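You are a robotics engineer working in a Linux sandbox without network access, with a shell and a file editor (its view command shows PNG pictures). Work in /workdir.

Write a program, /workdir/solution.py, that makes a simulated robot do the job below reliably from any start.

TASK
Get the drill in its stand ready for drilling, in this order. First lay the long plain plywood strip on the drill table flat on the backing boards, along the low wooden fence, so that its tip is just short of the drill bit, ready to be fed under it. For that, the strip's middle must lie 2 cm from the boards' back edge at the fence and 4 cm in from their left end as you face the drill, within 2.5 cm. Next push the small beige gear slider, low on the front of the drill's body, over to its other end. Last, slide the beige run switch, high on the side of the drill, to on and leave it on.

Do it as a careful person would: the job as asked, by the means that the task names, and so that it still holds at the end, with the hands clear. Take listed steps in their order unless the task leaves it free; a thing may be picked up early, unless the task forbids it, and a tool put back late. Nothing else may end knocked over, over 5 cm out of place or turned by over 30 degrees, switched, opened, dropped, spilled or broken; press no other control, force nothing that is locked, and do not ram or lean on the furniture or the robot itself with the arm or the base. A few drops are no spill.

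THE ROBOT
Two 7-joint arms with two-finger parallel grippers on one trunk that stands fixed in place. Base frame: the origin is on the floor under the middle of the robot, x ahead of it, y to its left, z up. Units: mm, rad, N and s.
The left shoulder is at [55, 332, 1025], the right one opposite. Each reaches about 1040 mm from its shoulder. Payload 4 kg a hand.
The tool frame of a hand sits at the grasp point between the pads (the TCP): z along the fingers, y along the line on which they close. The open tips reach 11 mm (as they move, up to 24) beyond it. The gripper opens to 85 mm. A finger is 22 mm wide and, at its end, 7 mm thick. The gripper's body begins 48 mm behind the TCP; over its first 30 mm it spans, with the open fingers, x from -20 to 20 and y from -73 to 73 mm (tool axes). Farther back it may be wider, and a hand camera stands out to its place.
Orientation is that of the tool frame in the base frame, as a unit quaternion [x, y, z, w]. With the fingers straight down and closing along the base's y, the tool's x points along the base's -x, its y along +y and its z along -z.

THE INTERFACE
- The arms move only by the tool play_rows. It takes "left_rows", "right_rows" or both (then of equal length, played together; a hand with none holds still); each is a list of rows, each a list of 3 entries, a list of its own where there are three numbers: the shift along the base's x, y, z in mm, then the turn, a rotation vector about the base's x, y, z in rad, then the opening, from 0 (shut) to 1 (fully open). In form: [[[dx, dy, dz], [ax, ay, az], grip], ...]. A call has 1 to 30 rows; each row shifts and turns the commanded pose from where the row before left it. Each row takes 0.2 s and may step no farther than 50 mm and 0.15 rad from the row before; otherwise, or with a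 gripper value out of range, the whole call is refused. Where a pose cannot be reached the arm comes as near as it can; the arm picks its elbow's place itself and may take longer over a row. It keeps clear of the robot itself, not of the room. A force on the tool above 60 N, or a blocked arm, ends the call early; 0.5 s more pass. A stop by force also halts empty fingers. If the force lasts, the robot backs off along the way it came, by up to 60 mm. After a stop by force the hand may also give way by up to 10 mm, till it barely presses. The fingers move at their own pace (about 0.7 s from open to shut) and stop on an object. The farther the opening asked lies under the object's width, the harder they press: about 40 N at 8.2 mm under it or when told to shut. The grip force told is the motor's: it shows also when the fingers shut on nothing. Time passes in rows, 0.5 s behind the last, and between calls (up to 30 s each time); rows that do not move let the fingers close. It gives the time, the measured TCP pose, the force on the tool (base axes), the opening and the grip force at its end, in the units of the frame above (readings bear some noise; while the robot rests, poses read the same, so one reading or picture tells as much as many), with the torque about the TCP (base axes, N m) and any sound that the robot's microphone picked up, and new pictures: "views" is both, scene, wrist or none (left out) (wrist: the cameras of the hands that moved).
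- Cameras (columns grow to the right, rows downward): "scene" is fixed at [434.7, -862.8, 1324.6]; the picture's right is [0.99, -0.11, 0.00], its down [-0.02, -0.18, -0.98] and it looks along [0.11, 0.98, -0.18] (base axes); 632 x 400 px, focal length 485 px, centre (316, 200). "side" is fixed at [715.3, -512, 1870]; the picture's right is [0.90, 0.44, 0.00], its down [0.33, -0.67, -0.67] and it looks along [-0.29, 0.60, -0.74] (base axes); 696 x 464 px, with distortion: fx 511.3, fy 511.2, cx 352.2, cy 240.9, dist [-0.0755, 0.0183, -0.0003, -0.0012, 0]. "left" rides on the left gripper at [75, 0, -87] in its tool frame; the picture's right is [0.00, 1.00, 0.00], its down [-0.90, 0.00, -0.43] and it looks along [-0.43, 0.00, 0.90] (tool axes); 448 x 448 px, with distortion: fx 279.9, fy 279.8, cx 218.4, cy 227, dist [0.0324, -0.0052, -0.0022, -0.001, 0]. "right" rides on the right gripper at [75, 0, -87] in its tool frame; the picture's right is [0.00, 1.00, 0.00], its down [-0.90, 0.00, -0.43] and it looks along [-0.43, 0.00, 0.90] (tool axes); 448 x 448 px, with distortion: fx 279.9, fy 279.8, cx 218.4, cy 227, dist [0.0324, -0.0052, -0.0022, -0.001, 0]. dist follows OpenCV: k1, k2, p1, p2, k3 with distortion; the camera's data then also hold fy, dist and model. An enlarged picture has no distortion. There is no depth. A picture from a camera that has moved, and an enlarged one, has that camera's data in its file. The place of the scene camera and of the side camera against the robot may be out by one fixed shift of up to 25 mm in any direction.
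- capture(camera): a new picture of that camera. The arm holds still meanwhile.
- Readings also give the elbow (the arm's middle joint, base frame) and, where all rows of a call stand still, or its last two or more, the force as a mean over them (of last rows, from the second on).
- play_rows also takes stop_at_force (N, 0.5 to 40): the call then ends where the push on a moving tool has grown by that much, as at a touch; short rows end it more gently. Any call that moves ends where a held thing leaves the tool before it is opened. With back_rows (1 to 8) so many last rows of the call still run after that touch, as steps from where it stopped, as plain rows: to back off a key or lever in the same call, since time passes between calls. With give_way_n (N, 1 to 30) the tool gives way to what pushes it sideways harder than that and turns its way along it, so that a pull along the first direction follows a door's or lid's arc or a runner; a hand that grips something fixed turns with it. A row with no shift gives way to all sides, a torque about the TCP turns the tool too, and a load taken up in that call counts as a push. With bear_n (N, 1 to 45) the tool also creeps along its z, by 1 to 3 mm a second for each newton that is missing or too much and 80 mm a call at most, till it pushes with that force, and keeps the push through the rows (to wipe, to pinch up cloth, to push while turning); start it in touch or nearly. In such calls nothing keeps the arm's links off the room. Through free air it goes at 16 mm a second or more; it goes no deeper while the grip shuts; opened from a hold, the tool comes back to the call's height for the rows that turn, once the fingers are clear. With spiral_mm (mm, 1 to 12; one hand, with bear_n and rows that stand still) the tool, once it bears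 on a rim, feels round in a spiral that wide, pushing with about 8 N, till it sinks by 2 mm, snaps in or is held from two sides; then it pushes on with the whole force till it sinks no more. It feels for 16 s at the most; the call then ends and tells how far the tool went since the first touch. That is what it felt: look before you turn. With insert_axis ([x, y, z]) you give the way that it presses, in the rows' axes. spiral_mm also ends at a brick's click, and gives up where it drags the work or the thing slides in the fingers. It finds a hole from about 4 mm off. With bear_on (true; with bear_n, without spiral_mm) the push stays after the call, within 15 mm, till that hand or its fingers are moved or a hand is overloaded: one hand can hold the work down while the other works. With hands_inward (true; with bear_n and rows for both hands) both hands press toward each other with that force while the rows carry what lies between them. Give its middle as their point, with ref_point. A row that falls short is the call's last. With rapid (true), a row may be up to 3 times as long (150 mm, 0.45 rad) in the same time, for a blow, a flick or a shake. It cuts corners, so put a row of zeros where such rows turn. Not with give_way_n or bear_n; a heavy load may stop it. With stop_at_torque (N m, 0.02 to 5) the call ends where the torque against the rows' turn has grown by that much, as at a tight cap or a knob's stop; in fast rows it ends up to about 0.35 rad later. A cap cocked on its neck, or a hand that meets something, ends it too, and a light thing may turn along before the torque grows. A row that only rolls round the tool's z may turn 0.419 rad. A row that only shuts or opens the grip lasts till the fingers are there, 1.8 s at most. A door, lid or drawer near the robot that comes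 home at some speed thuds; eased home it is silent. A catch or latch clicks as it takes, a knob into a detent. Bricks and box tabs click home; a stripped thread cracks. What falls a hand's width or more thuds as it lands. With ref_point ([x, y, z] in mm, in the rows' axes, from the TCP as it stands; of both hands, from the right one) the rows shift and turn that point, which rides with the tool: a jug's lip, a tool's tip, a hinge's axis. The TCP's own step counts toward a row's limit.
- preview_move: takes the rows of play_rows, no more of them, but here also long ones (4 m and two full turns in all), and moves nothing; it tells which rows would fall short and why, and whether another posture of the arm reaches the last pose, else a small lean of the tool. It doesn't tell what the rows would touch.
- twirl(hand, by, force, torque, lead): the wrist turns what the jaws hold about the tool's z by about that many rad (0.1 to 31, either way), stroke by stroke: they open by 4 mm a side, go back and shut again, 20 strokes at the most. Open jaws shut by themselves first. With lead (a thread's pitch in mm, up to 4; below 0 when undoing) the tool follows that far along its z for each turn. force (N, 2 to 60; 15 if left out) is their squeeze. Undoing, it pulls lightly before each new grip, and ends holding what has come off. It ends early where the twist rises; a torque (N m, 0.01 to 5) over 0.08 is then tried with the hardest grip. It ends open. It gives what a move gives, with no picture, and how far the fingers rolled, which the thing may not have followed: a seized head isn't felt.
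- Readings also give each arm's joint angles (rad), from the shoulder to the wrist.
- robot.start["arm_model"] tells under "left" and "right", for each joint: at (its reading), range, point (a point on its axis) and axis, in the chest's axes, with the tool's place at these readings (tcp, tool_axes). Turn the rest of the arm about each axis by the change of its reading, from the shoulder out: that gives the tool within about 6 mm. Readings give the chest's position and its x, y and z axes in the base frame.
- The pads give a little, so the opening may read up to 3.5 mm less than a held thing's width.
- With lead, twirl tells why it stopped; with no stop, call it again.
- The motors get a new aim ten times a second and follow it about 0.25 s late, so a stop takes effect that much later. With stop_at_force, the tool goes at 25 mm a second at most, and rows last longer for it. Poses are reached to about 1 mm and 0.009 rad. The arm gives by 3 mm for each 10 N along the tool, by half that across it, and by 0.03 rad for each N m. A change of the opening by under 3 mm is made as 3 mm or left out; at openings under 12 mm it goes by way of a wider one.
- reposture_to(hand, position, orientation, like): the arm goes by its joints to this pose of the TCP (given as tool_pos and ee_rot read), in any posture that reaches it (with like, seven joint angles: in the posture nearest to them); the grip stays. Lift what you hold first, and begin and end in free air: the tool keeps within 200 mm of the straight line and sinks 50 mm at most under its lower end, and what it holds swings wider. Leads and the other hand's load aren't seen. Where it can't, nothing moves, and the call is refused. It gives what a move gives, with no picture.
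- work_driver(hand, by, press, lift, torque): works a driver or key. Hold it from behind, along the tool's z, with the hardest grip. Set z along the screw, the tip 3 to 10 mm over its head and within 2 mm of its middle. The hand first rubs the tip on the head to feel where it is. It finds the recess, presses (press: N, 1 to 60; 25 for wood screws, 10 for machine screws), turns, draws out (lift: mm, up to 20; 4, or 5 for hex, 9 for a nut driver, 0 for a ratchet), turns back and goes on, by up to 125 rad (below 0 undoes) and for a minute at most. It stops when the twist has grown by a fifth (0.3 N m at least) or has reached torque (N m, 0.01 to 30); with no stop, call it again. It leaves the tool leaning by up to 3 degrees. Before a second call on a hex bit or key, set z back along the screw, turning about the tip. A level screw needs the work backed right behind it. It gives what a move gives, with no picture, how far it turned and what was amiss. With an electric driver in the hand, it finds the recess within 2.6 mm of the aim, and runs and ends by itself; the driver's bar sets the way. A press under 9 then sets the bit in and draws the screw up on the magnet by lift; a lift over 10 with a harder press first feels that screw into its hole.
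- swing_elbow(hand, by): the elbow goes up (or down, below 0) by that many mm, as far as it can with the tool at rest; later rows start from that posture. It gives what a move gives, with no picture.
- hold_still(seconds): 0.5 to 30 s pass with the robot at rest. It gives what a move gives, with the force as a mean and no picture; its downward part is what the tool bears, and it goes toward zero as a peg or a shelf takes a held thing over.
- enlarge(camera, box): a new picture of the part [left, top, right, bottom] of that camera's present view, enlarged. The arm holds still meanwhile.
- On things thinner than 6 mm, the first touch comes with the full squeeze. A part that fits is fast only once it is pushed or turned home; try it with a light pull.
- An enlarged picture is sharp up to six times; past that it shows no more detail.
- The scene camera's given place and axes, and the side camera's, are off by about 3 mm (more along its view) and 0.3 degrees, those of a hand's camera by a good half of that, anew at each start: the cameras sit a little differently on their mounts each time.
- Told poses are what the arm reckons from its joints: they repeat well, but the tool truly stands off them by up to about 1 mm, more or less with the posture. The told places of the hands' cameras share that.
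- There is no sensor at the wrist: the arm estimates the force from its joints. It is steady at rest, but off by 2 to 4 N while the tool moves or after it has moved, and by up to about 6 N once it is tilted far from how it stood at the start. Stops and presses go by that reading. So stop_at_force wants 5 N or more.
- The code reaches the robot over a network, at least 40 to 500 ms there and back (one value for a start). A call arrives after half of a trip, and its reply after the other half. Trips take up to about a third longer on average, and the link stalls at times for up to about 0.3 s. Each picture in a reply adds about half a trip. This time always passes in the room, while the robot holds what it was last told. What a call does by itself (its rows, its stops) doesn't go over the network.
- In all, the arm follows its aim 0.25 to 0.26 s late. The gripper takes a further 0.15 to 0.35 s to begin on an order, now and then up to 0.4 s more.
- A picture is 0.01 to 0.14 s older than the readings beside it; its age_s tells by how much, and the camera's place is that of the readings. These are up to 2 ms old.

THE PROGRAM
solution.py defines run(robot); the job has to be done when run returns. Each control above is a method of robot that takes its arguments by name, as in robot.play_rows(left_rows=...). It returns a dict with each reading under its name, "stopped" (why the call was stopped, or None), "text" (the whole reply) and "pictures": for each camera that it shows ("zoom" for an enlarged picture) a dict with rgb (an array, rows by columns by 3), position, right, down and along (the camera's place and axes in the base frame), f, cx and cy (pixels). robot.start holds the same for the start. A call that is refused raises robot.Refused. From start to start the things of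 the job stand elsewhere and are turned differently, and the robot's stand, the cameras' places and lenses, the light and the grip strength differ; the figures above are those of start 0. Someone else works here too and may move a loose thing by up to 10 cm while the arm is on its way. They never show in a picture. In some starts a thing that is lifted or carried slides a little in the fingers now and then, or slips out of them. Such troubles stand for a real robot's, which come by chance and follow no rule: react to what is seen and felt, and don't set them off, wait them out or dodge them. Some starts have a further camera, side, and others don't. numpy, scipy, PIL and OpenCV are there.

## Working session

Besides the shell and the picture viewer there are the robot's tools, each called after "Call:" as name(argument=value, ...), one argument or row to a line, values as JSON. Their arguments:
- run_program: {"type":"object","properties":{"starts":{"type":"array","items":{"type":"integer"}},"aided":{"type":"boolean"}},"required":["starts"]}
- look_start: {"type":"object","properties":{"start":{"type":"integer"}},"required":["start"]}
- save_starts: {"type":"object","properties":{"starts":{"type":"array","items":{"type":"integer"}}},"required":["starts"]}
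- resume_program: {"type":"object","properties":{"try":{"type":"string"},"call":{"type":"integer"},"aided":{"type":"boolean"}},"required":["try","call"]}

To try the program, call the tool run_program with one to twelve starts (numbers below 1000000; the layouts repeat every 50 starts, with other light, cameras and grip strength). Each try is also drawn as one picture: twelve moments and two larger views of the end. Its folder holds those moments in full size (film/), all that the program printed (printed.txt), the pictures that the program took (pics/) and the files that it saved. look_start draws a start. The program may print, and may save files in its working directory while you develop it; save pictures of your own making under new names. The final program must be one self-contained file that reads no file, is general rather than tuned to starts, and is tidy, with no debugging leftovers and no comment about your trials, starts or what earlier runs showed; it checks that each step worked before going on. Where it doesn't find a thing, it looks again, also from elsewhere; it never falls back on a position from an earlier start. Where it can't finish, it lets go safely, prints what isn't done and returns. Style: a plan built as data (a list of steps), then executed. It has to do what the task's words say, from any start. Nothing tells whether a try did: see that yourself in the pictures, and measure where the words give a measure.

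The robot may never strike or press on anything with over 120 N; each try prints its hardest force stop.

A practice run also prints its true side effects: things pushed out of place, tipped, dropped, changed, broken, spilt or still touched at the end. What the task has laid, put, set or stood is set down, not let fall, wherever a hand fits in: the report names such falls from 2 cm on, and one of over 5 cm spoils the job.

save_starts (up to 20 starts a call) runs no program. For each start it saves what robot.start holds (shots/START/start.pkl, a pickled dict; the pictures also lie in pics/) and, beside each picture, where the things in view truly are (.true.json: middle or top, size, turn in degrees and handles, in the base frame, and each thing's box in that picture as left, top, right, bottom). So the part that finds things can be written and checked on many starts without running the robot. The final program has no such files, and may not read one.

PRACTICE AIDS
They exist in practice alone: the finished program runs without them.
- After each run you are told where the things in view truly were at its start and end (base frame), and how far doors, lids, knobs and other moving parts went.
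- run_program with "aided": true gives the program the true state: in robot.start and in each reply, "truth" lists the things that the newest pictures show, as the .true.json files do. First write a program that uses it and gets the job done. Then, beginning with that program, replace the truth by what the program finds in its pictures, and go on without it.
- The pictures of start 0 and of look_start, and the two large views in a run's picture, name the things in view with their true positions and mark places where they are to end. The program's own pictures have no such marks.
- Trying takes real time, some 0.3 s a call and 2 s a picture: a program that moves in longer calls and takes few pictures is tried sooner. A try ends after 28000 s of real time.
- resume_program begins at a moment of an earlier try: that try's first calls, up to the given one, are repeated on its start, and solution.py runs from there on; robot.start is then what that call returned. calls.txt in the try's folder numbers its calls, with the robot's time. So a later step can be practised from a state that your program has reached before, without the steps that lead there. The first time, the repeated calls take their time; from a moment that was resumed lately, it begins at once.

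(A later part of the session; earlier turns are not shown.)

Call:
run_program(
  starts=[1003,1101,1212,1318,1422,1529,1631,1732,1837,1914],
)

```text
start 1003: the program ran to its end; ended at 172 s after 75 calls; force stops 0; side effects: none; picture: runs/021_start1003/film.png
truly, at the start (base frame, mm): plywood strip middle [550.0, 190.0, 850.0], turned -57.0 degrees; support board middle [547.0, 289.0, 834.0], turned -57.0 degrees; gear slider middle [691.0, 84.0, 1091.0], slid to -0.0 (shut 0.0, open 22.0); drill run switch middle [685.0, 146.0, 1236.0], slid to 0.0 (shut 0.0, open 16.0); electric drill middle [739.0, 163.0, 1120.0], slid to -0.0 (shut 0.0, open 48.0); orange clamp lever middle [772.0, 257.0, 1104.0], turned to -0.0 degrees (shut 0.0, open 80.0); drill trigger middle [748.0, 179.0, 1243.0], slid to -0.0 (shut 0.0, open 7.0); chuck sleeve middle [713.0, 120.0, 990.0], turned to 0.0 degrees (shut 0.0, open 180.0); drill chuck middle [713.0, 120.0, 981.0], turned to 0.0 degrees (shut 0.0, open 360.0); clear case lid middle [138.0, 696.0, 1015.0], turned to 0.0 degrees (shut 0.0, open 120.0)
truly, at the end (base frame, mm): plywood strip middle [557.0, 353.0, 850.0], turned -57.0 degrees; support board middle [547.0, 289.0, 834.0], turned -57.0 degrees; gear slider middle [691.0, 84.0, 1113.0], slid to 22.0 (shut 0.0, open 22.0); drill run switch middle [694.0, 159.0, 1236.0], slid to 16.0 (shut 0.0, open 16.0); drill trigger middle [748.0, 179.0, 1243.0], slid to -0.0 (shut 0.0, open 7.0); electric drill middle [739.0, 163.0, 1120.0], slid to -0.0 (shut 0.0, open 48.0); orange clamp lever middle [772.0, 257.0, 1104.0], turned to -0.0 degrees (shut 0.0, open 80.0); chuck sleeve middle [713.0, 120.0, 990.0], turned to 0.0 degrees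 (shut 0.0, open 180.0); drill chuck middle [713.0, 120.0, 981.0], turned to 0.0 degrees (shut 0.0, open 360.0); feed lever middle [876.0, 159.0, 1098.0], turned to -0.0 degrees (shut 0.0, open 100.0); drill carriage middle [859.0, 245.0, 1035.0], slid to -0.0 (shut 0.0, open 27.0); drill bit middle [713.0, 120.0, 920.0], turned -90.0 degrees; clamp trigger middle [811.0, 39.0, 998.0], turned to -0.0 degrees (shut 0.0, open 14.0)
truly, parts that move: gear slider slides from 0 (shut) to 22 (open) mm: -0 at the start, -0 to 22 on the way, 22 at the end; drill run switch slides from 0 (shut) to 16 (open) mm: 0 at the start, 0 to 16 on the way, 16 at the end; electric drill slides from 0 (shut) to 48 (open) mm: -0 at the start, -0 to -0 on the way, -0 at the end; orange clamp lever turns from 0 (shut) to 80 (open) degrees: -0 at the start, -0 to -0 on the way, -0 at the end; drill trigger slides from 0 (shut) to 7 (open) mm: -0 at the start, -0 to -0 on the way, -0 at the end; chuck sleeve turns from 0 (shut) to 180 (open) degrees: 0 at the start, 0 to 0 on the way, 0 at the end; drill chuck turns from 0 (shut) to 360 (open) degrees: 0 at the start, 0 to 0 on the way, 0 at the end; clear case lid turns from 0 (shut) to 120 (open) degrees: 0 at the start, 0 to 0 on the way, 0 at the end
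Done: the strip lies along the fence, the gear slider is at its other end and the drill is on.

start 1101: the program ran to its end; ended at 116 s after 61 calls; force stops 0; side effects: none; picture: runs/021_start1101/film.png
truly, at the start (base frame, mm): plywood strip middle [325.0, 594.0, 850.0], turned -12.0 degrees; support board middle [253.0, 662.0, 834.0], turned -12.0 degrees; gear slider middle [500.0, 619.0, 1091.0], slid to -0.0 (shut 0.0, open 22.0); electric drill middle [478.0, 709.0, 1120.0], slid to -0.0 (shut 0.0, open 48.0); chuck sleeve middle [490.0, 660.0, 990.0], turned to 0.0 degrees (shut 0.0, open 180.0); drill chuck middle [490.0, 660.0, 981.0], turned to 0.0 degrees (shut 0.0, open 360.0); drill bit middle [490.0, 660.0, 920.0], turned -45.0 degrees; drill carriage middle [504.0, 851.0, 1035.0], slid to -0.0 (shut 0.0, open 27.0); boom crank middle [440.0, 927.0, 978.0], turned to -0.0 degrees (shut 0.0, open 280.0); feed lever middle [577.0, 803.0, 1098.0], turned to -0.0 degrees (shut 0.0, open 100.0); drill fence middle [501.0, 727.0, 852.0], slid to 0.0 (shut 0.0, open 20.0); backing board middle [494.0, 611.0, 834.0], turned -12.0 degrees
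truly, at the end (base frame, mm): plywood strip middle [215.0, 714.0, 850.0], turned -12.0 degrees; support board middle [253.0, 662.0, 834.0], turned -12.0 degrees; gear slider middle [500.0, 619.0, 1113.0], slid to 22.0 (shut 0.0, open 22.0); drill run switch middle [448.0, 674.0, 1236.0], slid to 16.0 (shut 0.0, open 16.0); drill trigger middle [473.0, 727.0, 1243.0], slid to -0.0 (shut 0.0, open 7.0); electric drill middle [478.0, 709.0, 1120.0], slid to -0.0 (shut 0.0, open 48.0); orange clamp lever middle [435.0, 799.0, 1104.0], turned to -0.0 degrees (shut 0.0, open 80.0); chuck sleeve middle [490.0, 660.0, 990.0], turned to 0.0 degrees (shut 0.0, open 180.0); drill chuck middle [490.0, 660.0, 981.0], turned to 0.0 degrees (shut 0.0, open 360.0); feed lever middle [577.0, 803.0, 1098.0], turned to -0.0 degrees (shut 0.0, open 100.0); drill carriage middle [504.0, 851.0, 1035.0], slid to -0.0 (shut 0.0, open 27.0); drill bit middle [490.0, 660.0, 920.0], turned -45.0 degrees; clamp trigger middle [617.0, 672.0, 999.0], turned to -0.0 degrees (shut 0.0, open 14.0)
truly, parts that move: gear slider slides from 0 (shut) to 22 (open) mm: -0 at the start, -0 to 22 on the way, 22 at the end; electric drill slides from 0 (shut) to 48 (open) mm: -0 at the start, -0 to -0 on the way, -0 at the end; chuck sleeve turns from 0 (shut) to 180 (open) degrees: 0 at the start, 0 to 0 on the way, 0 at the end; drill chuck turns from 0 (shut) to 360 (open) degrees: 0 at the start, 0 to 0 on the way, 0 at the end; drill carriage slides from 0 (shut) to 27 (open) mm: -0 at the start, -0 to -0 on the way, -0 at the end; boom crank turns from 0 (shut) to 280 (open) degrees: -0 at the start, -0 to -0 on the way, -0 at the end; feed lever turns from 0 (shut) to 100 (open) degrees: -0 at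 the start, -0 to -0 on the way, -0 at the end; drill fence slides from 0 (shut) to 20 (open) mm: 0 at the start, 0 to 0 on the way, 0 at the end
Done: the strip lies along the fence, the gear slider is at its other end and the drill is on.

start 1212: the program ran to its end; ended at 117 s after 61 calls; force stops 0; side effects: none; picture: runs/021_start1212/film.png
truly, at the start (base frame, mm): plywood strip middle [600.0, 240.0, 850.0], turned -57.0 degrees; support board middle [597.0, 339.0, 834.0], turned -57.0 degrees; gear slider middle [741.0, 134.0, 1091.0], slid to -0.0 (shut 0.0, open 22.0); drill run switch middle [735.0, 196.0, 1236.0], slid to 0.0 (shut 0.0, open 16.0); electric drill middle [789.0, 213.0, 1120.0], slid to -0.0 (shut 0.0, open 48.0); chuck sleeve middle [763.0, 170.0, 990.0], turned to 0.0 degrees (shut 0.0, open 180.0); drill chuck middle [763.0, 170.0, 981.0], turned to 0.0 degrees (shut 0.0, open 360.0); orange clamp lever middle [822.0, 307.0, 1104.0], turned to -0.0 degrees (shut 0.0, open 80.0)
truly, at the end (base frame, mm): plywood strip middle [607.0, 403.0, 850.0], turned -57.0 degrees; support board middle [597.0, 339.0, 834.0], turned -57.0 degrees; gear slider middle [741.0, 134.0, 1113.0], slid to 22.0 (shut 0.0, open 22.0); drill run switch middle [744.0, 209.0, 1236.0], slid to 16.0 (shut 0.0, open 16.0); drill trigger middle [798.0, 229.0, 1243.0], slid to -0.0 (shut 0.0, open 7.0); electric drill middle [789.0, 213.0, 1120.0], slid to -0.0 (shut 0.0, open 48.0); orange clamp lever middle [822.0, 307.0, 1104.0], turned to -0.0 degrees (shut 0.0, open 80.0); chuck sleeve middle [763.0, 170.0, 990.0], turned to 0.0 degrees (shut 0.0, open 180.0); drill chuck middle [763.0, 170.0, 981.0], turned to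 0.0 degrees (shut 0.0, open 360.0); feed lever middle [926.0, 209.0, 1098.0], turned to -0.0 degrees (shut 0.0, open 100.0); drill carriage middle [909.0, 295.0, 1035.0], slid to -0.0 (shut 0.0, open 27.0); drill bit middle [763.0, 170.0, 920.0], turned -90.0 degrees; clamp trigger middle [861.0, 89.0, 999.0], turned to -0.0 degrees (shut 0.0, open 14.0)
truly, parts that move: gear slider slides from 0 (shut) to 22 (open) mm: -0 at the start, -0 to 22 on the way, 22 at the end; drill run switch slides from 0 (shut) to 16 (open) mm: 0 at the start, 0 to 16 on the way, 16 at the end; electric drill slides from 0 (shut) to 48 (open) mm: -0 at the start, -0 to -0 on the way, -0 at the end; chuck sleeve turns from 0 (shut) to 180 (open) degrees: 0 at the start, 0 to 0 on the way, 0 at the end; drill chuck turns from 0 (shut) to 360 (open) degrees: 0 at the start, 0 to 0 on the way, 0 at the end; orange clamp lever turns from 0 (shut) to 80 (open) degrees: -0 at the start, -0 to -0 on the way, -0 at the end; drill trigger slides from 0 (shut) to 7 (open) mm: -0 at the start, -0 to -0 on the way, -0 at the end; boom crank turns from 0 (shut) to 280 (open) degrees: -0 at the start, -0 to -0 on the way, -0 at the end
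Done: the strip lies along the fence, the gear slider is at its other end and the drill is on.

start 1318: the program ran to its end; ended at 144 s after 61 calls; force stops 0; side effects: none; picture: runs/021_start1318/film.png
truly, at the start (base frame, mm): plywood strip middle [325.0, 594.0, 850.0], turned -12.0 degrees; support board middle [253.0, 662.0, 834.0], turned -12.0 degrees; gear slider middle [500.0, 619.0, 1091.0], slid to -0.0 (shut 0.0, open 22.0); chuck sleeve middle [490.0, 660.0, 990.0], turned to 0.0 degrees (shut 0.0, open 180.0); drill chuck middle [490.0, 660.0, 981.0], turned to 0.0 degrees (shut 0.0, open 360.0); electric drill middle [478.0, 709.0, 1120.0], slid to -0.0 (shut 0.0, open 48.0); drill bit middle [490.0, 660.0, 920.0], turned -45.0 degrees; backing board middle [494.0, 611.0, 834.0], turned -12.0 degrees; clamp trigger middle [617.0, 672.0, 999.0], turned to -0.0 degrees (shut 0.0, open 14.0); bar clamp middle [619.0, 683.0, 898.0], turned -12.0 degrees
truly, at the end (base frame, mm): plywood strip middle [217.0, 714.0, 850.0], turned -12.0 degrees; support board middle [253.0, 662.0, 834.0], turned -12.0 degrees; gear slider middle [500.0, 619.0, 1113.0], slid to 22.0 (shut 0.0, open 22.0); drill run switch middle [448.0, 674.0, 1236.0], slid to 16.0 (shut 0.0, open 16.0); drill trigger middle [473.0, 727.0, 1243.0], slid to -0.0 (shut 0.0, open 7.0); electric drill middle [478.0, 709.0, 1120.0], slid to -0.0 (shut 0.0, open 48.0); orange clamp lever middle [435.0, 799.0, 1104.0], turned to -0.0 degrees (shut 0.0, open 80.0); chuck sleeve middle [490.0, 660.0, 990.0], turned to 0.0 degrees (shut 0.0, open 180.0); drill chuck middle [490.0, 660.0, 981.0], turned to 0.0 degrees (shut 0.0, open 360.0); feed lever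 middle [577.0, 803.0, 1098.0], turned to -0.0 degrees (shut 0.0, open 100.0); drill carriage middle [504.0, 851.0, 1035.0], slid to -0.0 (shut 0.0, open 27.0); drill bit middle [490.0, 660.0, 920.0], turned -45.0 degrees; clamp trigger middle [617.0, 672.0, 999.0], turned to -0.0 degrees (shut 0.0, open 14.0)
truly, parts that move: gear slider slides from 0 (shut) to 22 (open) mm: -0 at the start, -0 to 22 on the way, 22 at the end; chuck sleeve turns from 0 (shut) to 180 (open) degrees: 0 at the start, 0 to 0 on the way, 0 at the end; drill chuck turns from 0 (shut) to 360 (open) degrees: 0 at the start, 0 to 0 on the way, 0 at the end; electric drill slides from 0 (shut) to 48 (open) mm: -0 at the start, -0 to -0 on the way, -0 at the end; clamp trigger turns from 0 (shut) to 14 (open) degrees: -0 at the start, -0 to -0 on the way, -0 at the end; orange clamp lever turns from 0 (shut) to 80 (open) degrees: -0 at the start, -0 to -0 on the way, -0 at the end; clear case lid turns from 0 (shut) to 120 (open) degrees: 0 at the start, 0 to 0 on the way, 0 at the end; sander switch slides from 0 (shut) to 12 (open) mm: 0 at the start, 0 to 0 on the way, 0 at the end
Done: the strip lies along the fence, the gear slider is at its other end and the drill is on.

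start 1422: the program ran to its end; ended at 140 s after 61 calls; force stops 0; side effects: none; picture: runs/021_start1422/film.png
truly, at the start (base frame, mm): plywood strip middle [600.0, 190.0, 850.0], turned -57.0 degrees; support board middle [597.0, 289.0, 834.0], turned -57.0 degrees; gear slider middle [741.0, 84.0, 1091.0], slid to -0.0 (shut 0.0, open 22.0); clear case lid middle [188.0, 696.0, 1015.0], turned to 0.0 degrees (shut 0.0, open 120.0); wooden roller middle [80.0, 575.0, 910.0], turned -21.0 degrees; dowel pin middle [188.0, 723.0, 1038.0], turned 0.0 degrees; dowel pin middle [188.0, 723.0, 998.0], turned 0.0 degrees; electric drill middle [789.0, 163.0, 1120.0], slid to -0.0 (shut 0.0, open 48.0)
truly, at the end (base frame, mm): plywood strip middle [605.0, 351.0, 850.0], turned -56.0 degrees; support board middle [597.0, 289.0, 834.0], turned -57.0 degrees; gear slider middle [741.0, 84.0, 1113.0], slid to 22.0 (shut 0.0, open 22.0); drill run switch middle [744.0, 159.0, 1236.0], slid to 16.0 (shut 0.0, open 16.0); drill trigger middle [798.0, 179.0, 1243.0], slid to -0.0 (shut 0.0, open 7.0); electric drill middle [789.0, 163.0, 1120.0], slid to -0.0 (shut 0.0, open 48.0); orange clamp lever middle [822.0, 257.0, 1104.0], turned to -0.0 degrees (shut 0.0, open 80.0); chuck sleeve middle [763.0, 120.0, 990.0], turned to 0.0 degrees (shut 0.0, open 180.0); drill chuck middle [763.0, 120.0, 981.0], turned to 0.0 degrees (shut 0.0, open 360.0); feed lever middle [926.0, 159.0, 1098.0], turned to -0.0 degrees (shut 0.0, open 100.0); drill carriage middle [909.0, 245.0, 1035.0], slid to -0.0 (shut 0.0, open 27.0); drill bit middle [763.0, 120.0, 920.0], turned -90.0 degrees; clamp trigger middle [861.0, 39.0, 999.0], turned to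 -0.0 degrees (shut 0.0, open 14.0)
truly, parts that move: gear slider slides from 0 (shut) to 22 (open) mm: -0 at the start, -0 to 22 on the way, 22 at the end; clear case lid turns from 0 (shut) to 120 (open) degrees: 0 at the start, 0 to 0 on the way, 0 at the end; electric drill slides from 0 (shut) to 48 (open) mm: -0 at the start, -0 to -0 on the way, -0 at the end; boom crank turns from 0 (shut) to 280 (open) degrees: -0 at the start, -0 to -0 on the way, -0 at the end; chuck sleeve turns from 0 (shut) to 180 (open) degrees: 0 at the start, 0 to 0 on the way, 0 at the end; drill chuck turns from 0 (shut) to 360 (open) degrees: 0 at the start, 0 to 0 on the way, 0 at the end; drill fence slides from 0 (shut) to 20 (open) mm: 0 at the start, 0 to 0 on the way, 0 at the end; clamp trigger turns from 0 (shut) to 14 (open) degrees: -0 at the start, -0 to -0 on the way, -0 at the end
Done: the strip lies along the fence, the gear slider is at its other end and the drill is on.

start 1529: the program ran to its end; ended at 196 s after 91 calls; force stops 0; side effects: none; picture: runs/021_start1529/film.png
truly, at the start (base frame, mm): plywood strip middle [600.0, 190.0, 850.0], turned -57.0 degrees; support board middle [597.0, 289.0, 834.0], turned -57.0 degrees; gear slider middle [741.0, 84.0, 1091.0], slid to -0.0 (shut 0.0, open 22.0); drill run switch middle [735.0, 146.0, 1236.0], slid to 0.0 (shut 0.0, open 16.0); wooden roller middle [80.0, 575.0, 910.0], turned -21.0 degrees
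truly, at the end (base frame, mm): plywood strip middle [607.0, 349.0, 850.0], turned -57.0 degrees; support board middle [597.0, 289.0, 834.0], turned -57.0 degrees; gear slider middle [741.0, 84.0, 1113.0], slid to 22.0 (shut 0.0, open 22.0); drill run switch middle [744.0, 159.0, 1236.0], slid to 16.0 (shut 0.0, open 16.0); drill trigger middle [798.0, 179.0, 1243.0], slid to -0.0 (shut 0.0, open 7.0); electric drill middle [789.0, 163.0, 1120.0], slid to -0.0 (shut 0.0, open 48.0); orange clamp lever middle [822.0, 257.0, 1104.0], turned to -0.0 degrees (shut 0.0, open 80.0); chuck sleeve middle [763.0, 120.0, 990.0], turned to 0.0 degrees (shut 0.0, open 180.0); drill chuck middle [763.0, 120.0, 981.0], turned to 0.0 degrees (shut 0.0, open 360.0); feed lever middle [926.0, 159.0, 1098.0], turned to -0.0 degrees (shut 0.0, open 100.0); drill carriage middle [909.0, 245.0, 1035.0], slid to -0.0 (shut 0.0, open 27.0); drill bit middle [763.0, 120.0, 920.0], turned -90.0 degrees; clamp trigger middle [861.0, 39.0, 998.0], turned to -0.0 degrees (shut 0.0, open 14.0)
truly, parts that move: gear slider slides from 0 (shut) to 22 (open) mm: -0 at the start, -0 to 22 on the way, 22 at the end; drill run switch slides from 0 (shut) to 16 (open) mm: 0 at the start, 0 to 16 on the way, 16 at the end; electric drill slides from 0 (shut) to 48 (open) mm: -0 at the start, -0 to -0 on the way, -0 at the end; orange clamp lever turns from 0 (shut) to 80 (open) degrees: -0 at the start, -0 to -0 on the way, -0 at the end; drill trigger slides from 0 (shut) to 7 (open) mm: -0 at the start, -0 to -0 on the way, -0 at the end; boom crank turns from 0 (shut) to 280 (open) degrees: -0 at the start, -0 to -0 on the way, -0 at the end; chuck sleeve turns from 0 (shut) to 180 (open) degrees: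 0 at the start, 0 to 0 on the way, 0 at the end; drill chuck turns from 0 (shut) to 360 (open) degrees: 0 at the start, 0 to 0 on the way, 0 at the end
Done: the strip lies along the fence, the gear slider is at its other end and the drill is on.

start 1631: the program ran to its end; ended at 120 s after 61 calls; force stops 0; side effects: none; picture: runs/021_start1631/film.png
truly, at the start (base frame, mm): plywood strip middle [550.0, 190.0, 850.0], turned -57.0 degrees; support board middle [547.0, 289.0, 834.0], turned -57.0 degrees; gear slider middle [691.0, 84.0, 1091.0], slid to -0.0 (shut 0.0, open 22.0); electric drill middle [739.0, 163.0, 1120.0], slid to -0.0 (shut 0.0, open 48.0); orange clamp lever middle [772.0, 257.0, 1104.0], turned to -0.0 degrees (shut 0.0, open 80.0); chuck sleeve middle [713.0, 120.0, 990.0], turned to 0.0 degrees (shut 0.0, open 180.0); drill chuck middle [713.0, 120.0, 981.0], turned to 0.0 degrees (shut 0.0, open 360.0); clear case lid middle [138.0, 696.0, 1015.0], turned to 0.0 degrees (shut 0.0, open 120.0)
truly, at the end (base frame, mm): plywood strip middle [557.0, 354.0, 850.0], turned -57.0 degrees; support board middle [547.0, 289.0, 834.0], turned -57.0 degrees; gear slider middle [691.0, 84.0, 1113.0], slid to 22.0 (shut 0.0, open 22.0); drill run switch middle [694.0, 159.0, 1236.0], slid to 16.0 (shut 0.0, open 16.0); drill trigger middle [748.0, 179.0, 1243.0], slid to -0.0 (shut 0.0, open 7.0); electric drill middle [739.0, 163.0, 1120.0], slid to -0.0 (shut 0.0, open 48.0); orange clamp lever middle [772.0, 257.0, 1104.0], turned to -0.0 degrees (shut 0.0, open 80.0); chuck sleeve middle [713.0, 120.0, 990.0], turned to 0.0 degrees (shut 0.0, open 180.0); drill chuck middle [713.0, 120.0, 981.0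], turned to 0.0 degrees (shut 0.0, open 360.0); feed lever middle [876.0, 159.0, 1098.0], turned to -0.0 degrees (shut 0.0, open 100.0); drill carriage middle [859.0, 245.0, 1035.0], slid to -0.0 (shut 0.0, open 27.0); drill bit middle [713.0, 120.0, 920.0], turned -90.0 degrees; clamp trigger middle [811.0, 39.0, 999.0], turned to -0.0 degrees (shut 0.0, open 14.0)
truly, parts that move: gear slider slides from 0 (shut) to 22 (open) mm: -0 at the start, -0 to 22 on the way, 22 at the end; electric drill slides from 0 (shut) to 48 (open) mm: -0 at the start, -0 to -0 on the way, -0 at the end; orange clamp lever turns from 0 (shut) to 80 (open) degrees: -0 at the start, -0 to -0 on the way, -0 at the end; chuck sleeve turns from 0 (shut) to 180 (open) degrees: 0 at the start, 0 to 0 on the way, 0 at the end; drill chuck turns from 0 (shut) to 360 (open) degrees: 0 at the start, 0 to 0 on the way, 0 at the end; clear case lid turns from 0 (shut) to 120 (open) degrees: 0 at the start, 0 to 0 on the way, 0 at the end; boom crank turns from 0 (shut) to 280 (open) degrees: -0 at the start, -0 to -0 on the way, -0 at the end; drill fence slides from 0 (shut) to 20 (open) mm: 0 at the start, 0 to 0 on the way, 0 at the end
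Done: the strip lies along the fence, the gear slider is at its other end and the drill is on.

start 1732: the program ran to its end; ended at 121 s after 61 calls; force stops 0; side effects: none; picture: runs/021_start1732/film.png
truly, at the start (base frame, mm): plywood strip middle [325.0, 594.0, 850.0], turned -12.0 degrees; support board middle [253.0, 662.0, 834.0], turned -12.0 degrees; gear slider middle [500.0, 619.0, 1091.0], slid to -0.0 (shut 0.0, open 22.0); electric drill middle [478.0, 709.0, 1120.0], slid to -0.0 (shut 0.0, open 48.0); chuck sleeve middle [490.0, 660.0, 990.0], turned to 0.0 degrees (shut 0.0, open 180.0); drill chuck middle [490.0, 660.0, 981.0], turned to 0.0 degrees (shut 0.0, open 360.0); drill bit middle [490.0, 660.0, 920.0], turned -45.0 degrees; drill carriage middle [504.0, 851.0, 1035.0], slid to -0.0 (shut 0.0, open 27.0); feed lever middle [577.0, 803.0, 1098.0], turned to -0.0 degrees (shut 0.0, open 100.0); drill fence middle [501.0, 727.0, 852.0], slid to 0.0 (shut 0.0, open 20.0); backing board middle [494.0, 611.0, 834.0], turned -12.0 degrees
truly, at the end (base frame, mm): plywood strip middle [213.0, 715.0, 850.0], turned -12.0 degrees; support board middle [253.0, 662.0, 834.0], turned -12.0 degrees; gear slider middle [500.0, 619.0, 1113.0], slid to 22.0 (shut 0.0, open 22.0); drill run switch middle [448.0, 674.0, 1236.0], slid to 16.0 (shut 0.0, open 16.0); drill trigger middle [473.0, 727.0, 1243.0], slid to -0.0 (shut 0.0, open 7.0); electric drill middle [478.0, 709.0, 1120.0], slid to -0.0 (shut 0.0, open 48.0); orange clamp lever middle [435.0, 799.0, 1104.0], turned to -0.0 degrees (shut 0.0, open 80.0); chuck sleeve middle [490.0, 660.0, 990.0], turned to 0.0 degrees (shut 0.0, open 180.0); drill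 chuck middle [490.0, 660.0, 981.0], turned to 0.0 degrees (shut 0.0, open 360.0); feed lever middle [577.0, 803.0, 1098.0], turned to -0.0 degrees (shut 0.0, open 100.0); drill carriage middle [504.0, 851.0, 1035.0], slid to -0.0 (shut 0.0, open 27.0); drill bit middle [490.0, 660.0, 920.0], turned -45.0 degrees; clamp trigger middle [617.0, 672.0, 999.0], turned to -0.0 degrees (shut 0.0, open 14.0)
truly, parts that move: gear slider slides from 0 (shut) to 22 (open) mm: -0 at the start, -0 to 22 on the way, 22 at the end; electric drill slides from 0 (shut) to 48 (open) mm: -0 at the start, -0 to -0 on the way, -0 at the end; chuck sleeve turns from 0 (shut) to 180 (open) degrees: 0 at the start, 0 to 0 on the way, 0 at the end; drill chuck turns from 0 (shut) to 360 (open) degrees: 0 at the start, 0 to 0 on the way, 0 at the end; drill carriage slides from 0 (shut) to 27 (open) mm: -0 at the start, -0 to -0 on the way, -0 at the end; feed lever turns from 0 (shut) to 100 (open) degrees: -0 at the start, -0 to -0 on the way, -0 at the end; drill fence slides from 0 (shut) to 20 (open) mm: 0 at the start, 0 to 0 on the way, 0 at the end; clear case lid turns from 0 (shut) to 120 (open) degrees: 0 at the start, 0 to 0 on the way, 0 at the end
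Done: the strip lies along the fence, the gear slider is at its other end and the drill is on.

start 1837: the program ran to its end; ended at 128 s after 61 calls; force stops 0; side effects: none; picture: runs/021_start1837/film.png
truly, at the start (base frame, mm): plywood strip middle [600.0, 190.0, 850.0], turned -57.0 degrees; support board middle [597.0, 289.0, 834.0], turned -57.0 degrees; gear slider middle [741.0, 84.0, 1091.0], slid to -0.0 (shut 0.0, open 22.0); clear case lid middle [188.0, 696.0, 1015.0], turned to 0.0 degrees (shut 0.0, open 120.0); wooden roller middle [40.0, 510.0, 910.0], turned -31.0 degrees; wooden roller middle [80.0, 575.0, 910.0], turned -21.0 degrees; electric drill middle [789.0, 163.0, 1120.0], slid to -0.0 (shut 0.0, open 48.0)
truly, at the end (base frame, mm): plywood strip middle [610.0, 355.0, 850.0], turned -57.0 degrees; support board middle [597.0, 289.0, 834.0], turned -57.0 degrees; gear slider middle [741.0, 84.0, 1113.0], slid to 22.0 (shut 0.0, open 22.0); drill run switch middle [744.0, 159.0, 1236.0], slid to 16.0 (shut 0.0, open 16.0); drill trigger middle [798.0, 179.0, 1243.0], slid to -0.0 (shut 0.0, open 7.0); electric drill middle [789.0, 163.0, 1120.0], slid to -0.0 (shut 0.0, open 48.0); orange clamp lever middle [822.0, 257.0, 1104.0], turned to -0.0 degrees (shut 0.0, open 80.0); chuck sleeve middle [763.0, 120.0, 990.0], turned to 0.0 degrees (shut 0.0, open 180.0); drill chuck middle [763.0, 120.0, 981.0], turned to 0.0 degrees (shut 0.0, open 360.0); feed lever middle [926.0, 159.0, 1098.0], turned to -0.0 degrees (shut 0.0, open 100.0); drill carriage middle [909.0, 245.0, 1035.0], slid to -0.0 (shut 0.0, open 27.0); drill bit middle [763.0, 120.0, 920.0], turned -90.0 degrees; clamp trigger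 middle [861.0, 39.0, 999.0], turned to -0.0 degrees (shut 0.0, open 14.0)
truly, parts that move: gear slider slides from 0 (shut) to 22 (open) mm: -0 at the start, -0 to 22 on the way, 22 at the end; clear case lid turns from 0 (shut) to 120 (open) degrees: 0 at the start, 0 to 0 on the way, 0 at the end; electric drill slides from 0 (shut) to 48 (open) mm: -0 at the start, -0 to -0 on the way, -0 at the end; orange clamp lever turns from 0 (shut) to 80 (open) degrees: -0 at the start, -0 to -0 on the way, -0 at the end; boom crank turns from 0 (shut) to 280 (open) degrees: -0 at the start, -0 to -0 on the way, -0 at the end; chuck sleeve turns from 0 (shut) to 180 (open) degrees: 0 at the start, 0 to 0 on the way, 0 at the end; drill chuck turns from 0 (shut) to 360 (open) degrees: 0 at the start, 0 to 0 on the way, 0 at the end; drill fence slides from 0 (shut) to 20 (open) mm: 0 at the start, 0 to 0 on the way, 0 at the end
Done: the strip lies along the fence, the gear slider is at its other end and the drill is on.

start 1914: the program ran to its end; ended at 121 s after 61 calls; force stops 0; side effects: none; picture: runs/021_start1914/film.png
truly, at the start (base frame, mm): plywood strip middle [550.0, 190.0, 850.0], turned -57.0 degrees; support board middle [547.0, 289.0, 834.0], turned -57.0 degrees; gear slider middle [691.0, 84.0, 1091.0], slid to -0.0 (shut 0.0, open 22.0); electric drill middle [739.0, 163.0, 1120.0], slid to -0.0 (shut 0.0, open 48.0); orange clamp lever middle [772.0, 257.0, 1104.0], turned to -0.0 degrees (shut 0.0, open 80.0); chuck sleeve middle [713.0, 120.0, 990.0], turned to 0.0 degrees (shut 0.0, open 180.0); clear case lid middle [138.0, 696.0, 1015.0], turned to 0.0 degrees (shut 0.0, open 120.0)
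truly, at the end (base frame, mm): plywood strip middle [559.0, 353.0, 850.0], turned -57.0 degrees; support board middle [547.0, 289.0, 834.0], turned -57.0 degrees; gear slider middle [691.0, 84.0, 1113.0], slid to 22.0 (shut 0.0, open 22.0); drill run switch middle [694.0, 159.0, 1236.0], slid to 16.0 (shut 0.0, open 16.0); drill trigger middle [748.0, 179.0, 1243.0], slid to -0.0 (shut 0.0, open 7.0); electric drill middle [739.0, 163.0, 1120.0], slid to -0.0 (shut 0.0, open 48.0); orange clamp lever middle [772.0, 257.0, 1104.0], turned to -0.0 degrees (shut 0.0, open 80.0); chuck sleeve middle [713.0, 120.0, 990.0], turned to 0.0 degrees (shut 0.0, open 180.0); feed lever middle [876.0, 159.0, 1098.0], turned to -0.0 degrees (shut 0.0, open 100.0); drill carriage middle [859.0, 245.0, 1035.0], slid to -0.0 (shut 0.0, open 27.0); drill bit middle [713.0, 120.0, 920.0], turned -90.0 degrees; clamp trigger middle [811.0, 39.0, 999.0], turned to -0.0 degrees (shut 0.0, open 14.0)
truly, parts that move: gear slider slides from 0 (shut) to 22 (open) mm: -0 at the start, -0 to 22 on the way, 22 at the end; electric drill slides from 0 (shut) to 48 (open) mm: -0 at the start, -0 to -0 on the way, -0 at the end; orange clamp lever turns from 0 (shut) to 80 (open) degrees: -0 at the start, -0 to -0 on the way, -0 at the end; chuck sleeve turns from 0 (shut) to 180 (open) degrees: 0 at the start, 0 to 0 on the way, 0 at the end; clear case lid turns from 0 (shut) to 120 (open) degrees: 0 at the start, 0 to 0 on the way, 0 at the end; boom crank turns from 0 (shut) to 280 (open) degrees: -0 at the start, -0 to -0 on the way, -0 at the end; drill fence slides from 0 (shut) to 20 (open) mm: 0 at the start, 0 to 0 on the way, 0 at the end; clamp trigger turns from 0 (shut) to 14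 (open) degrees: -0 at the start, -0 to -0 on the way, -0 at the end
Done: the strip lies along the fence, the gear slider is at its other end and the drill is on.
```

```bash
cd /workdir && cmp solution.py dev/master.py && wc -l solution.py && ls runs/021_start1003 runs/021_start1529 && cat runs/021_start1003/printed.txt runs/021_start1529/printed.txt && cut -c1-200 runs/021_start1003/calls.txt
```

```text
690 solution.py
runs/021_start1003:
calls.txt
film
film.png
pics
printed.txt
solution.py

runs/021_start1529:
calls.txt
film
film.png
pics
printed.txt
solution.py
Done: the strip lies along the fence, the gear slider is at its other end and the drill is on.
Done: the strip lies along the fence, the gear slider is at its other end and the drill is on.
1 4.1 s reposture_to
2 6.6 s reposture_to
3 9.2 s reposture_to
4 10.9 s play_rows
5 12.1 s play_rows
6 14.1 s play_rows
7 15.2 s play_rows
8 19.9 s play_rows
9 23.5 s play_rows
10 24.6 s play_rows
11 27.2 s play_rows
12 28.4 s play_rows
13 31.0 s play_rows
14 32.6 s play_rows
15 33.7 s play_rows
16 36.5 s play_rows
17 38.2 s play_rows
18 40.3 s play_rows
19 43.6 s play_rows
20 45.5 s play_rows
21 47.5 s play_rows
22 48.6 s play_rows
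23 53.2 s play_rows
24 57.0 s play_rows
25 58.1 s play_rows
26 60.5 s play_rows
27 61.7 s play_rows
28 64.1 s play_rows
29 65.7 s play_rows
30 66.8 s play_rows
31 72.8 s play_rows
32 75.5 s play_rows
33 77.0 s play_rows
34 78.8 s play_rows
35 80.4 s play_rows
36 82.5 s play_rows
37 84.8 s play_rows
38 86.0 s play_rows
39 88.0 s play_rows
40 89.1 s play_rows
41 93.8 s play_rows
42 98.4 s reposture_to
43 101.4 s reposture_to
44 103.9 s reposture_to
45 106.0 s play_rows
46 107.4 s play_rows
47 108.5 s play_rows
48 110.9 s play_rows
49 112.9 s play_rows
50 116.3 s play_rows
51 117.6 s play_rows
52 119.4 s play_rows
53 121.9 s play_rows
54 127.2 s play_rows
55 128.7 s play_rows
56 130.3 s play_rows
57 132.2 s play_rows
58 133.3 s play_rows
59 136.8 s reposture_to
60 139.2 s reposture_to
61 141.8 s reposture_to
62 143.0 s play_rows
63 144.3 s play_rows
64 145.5 s play_rows
65 148.0 s play_rows
66 150.0 s play_rows
67 154.0 s play_rows
68 155.3 s play_rows
69 157.1 s play_rows
70 159.6 s play_rows
71 164.2 s play_rows
72 165.8 s play_rows
73 167.5 s play_rows
74 170.2 s play_rows
75 171.4 s play_rows
```

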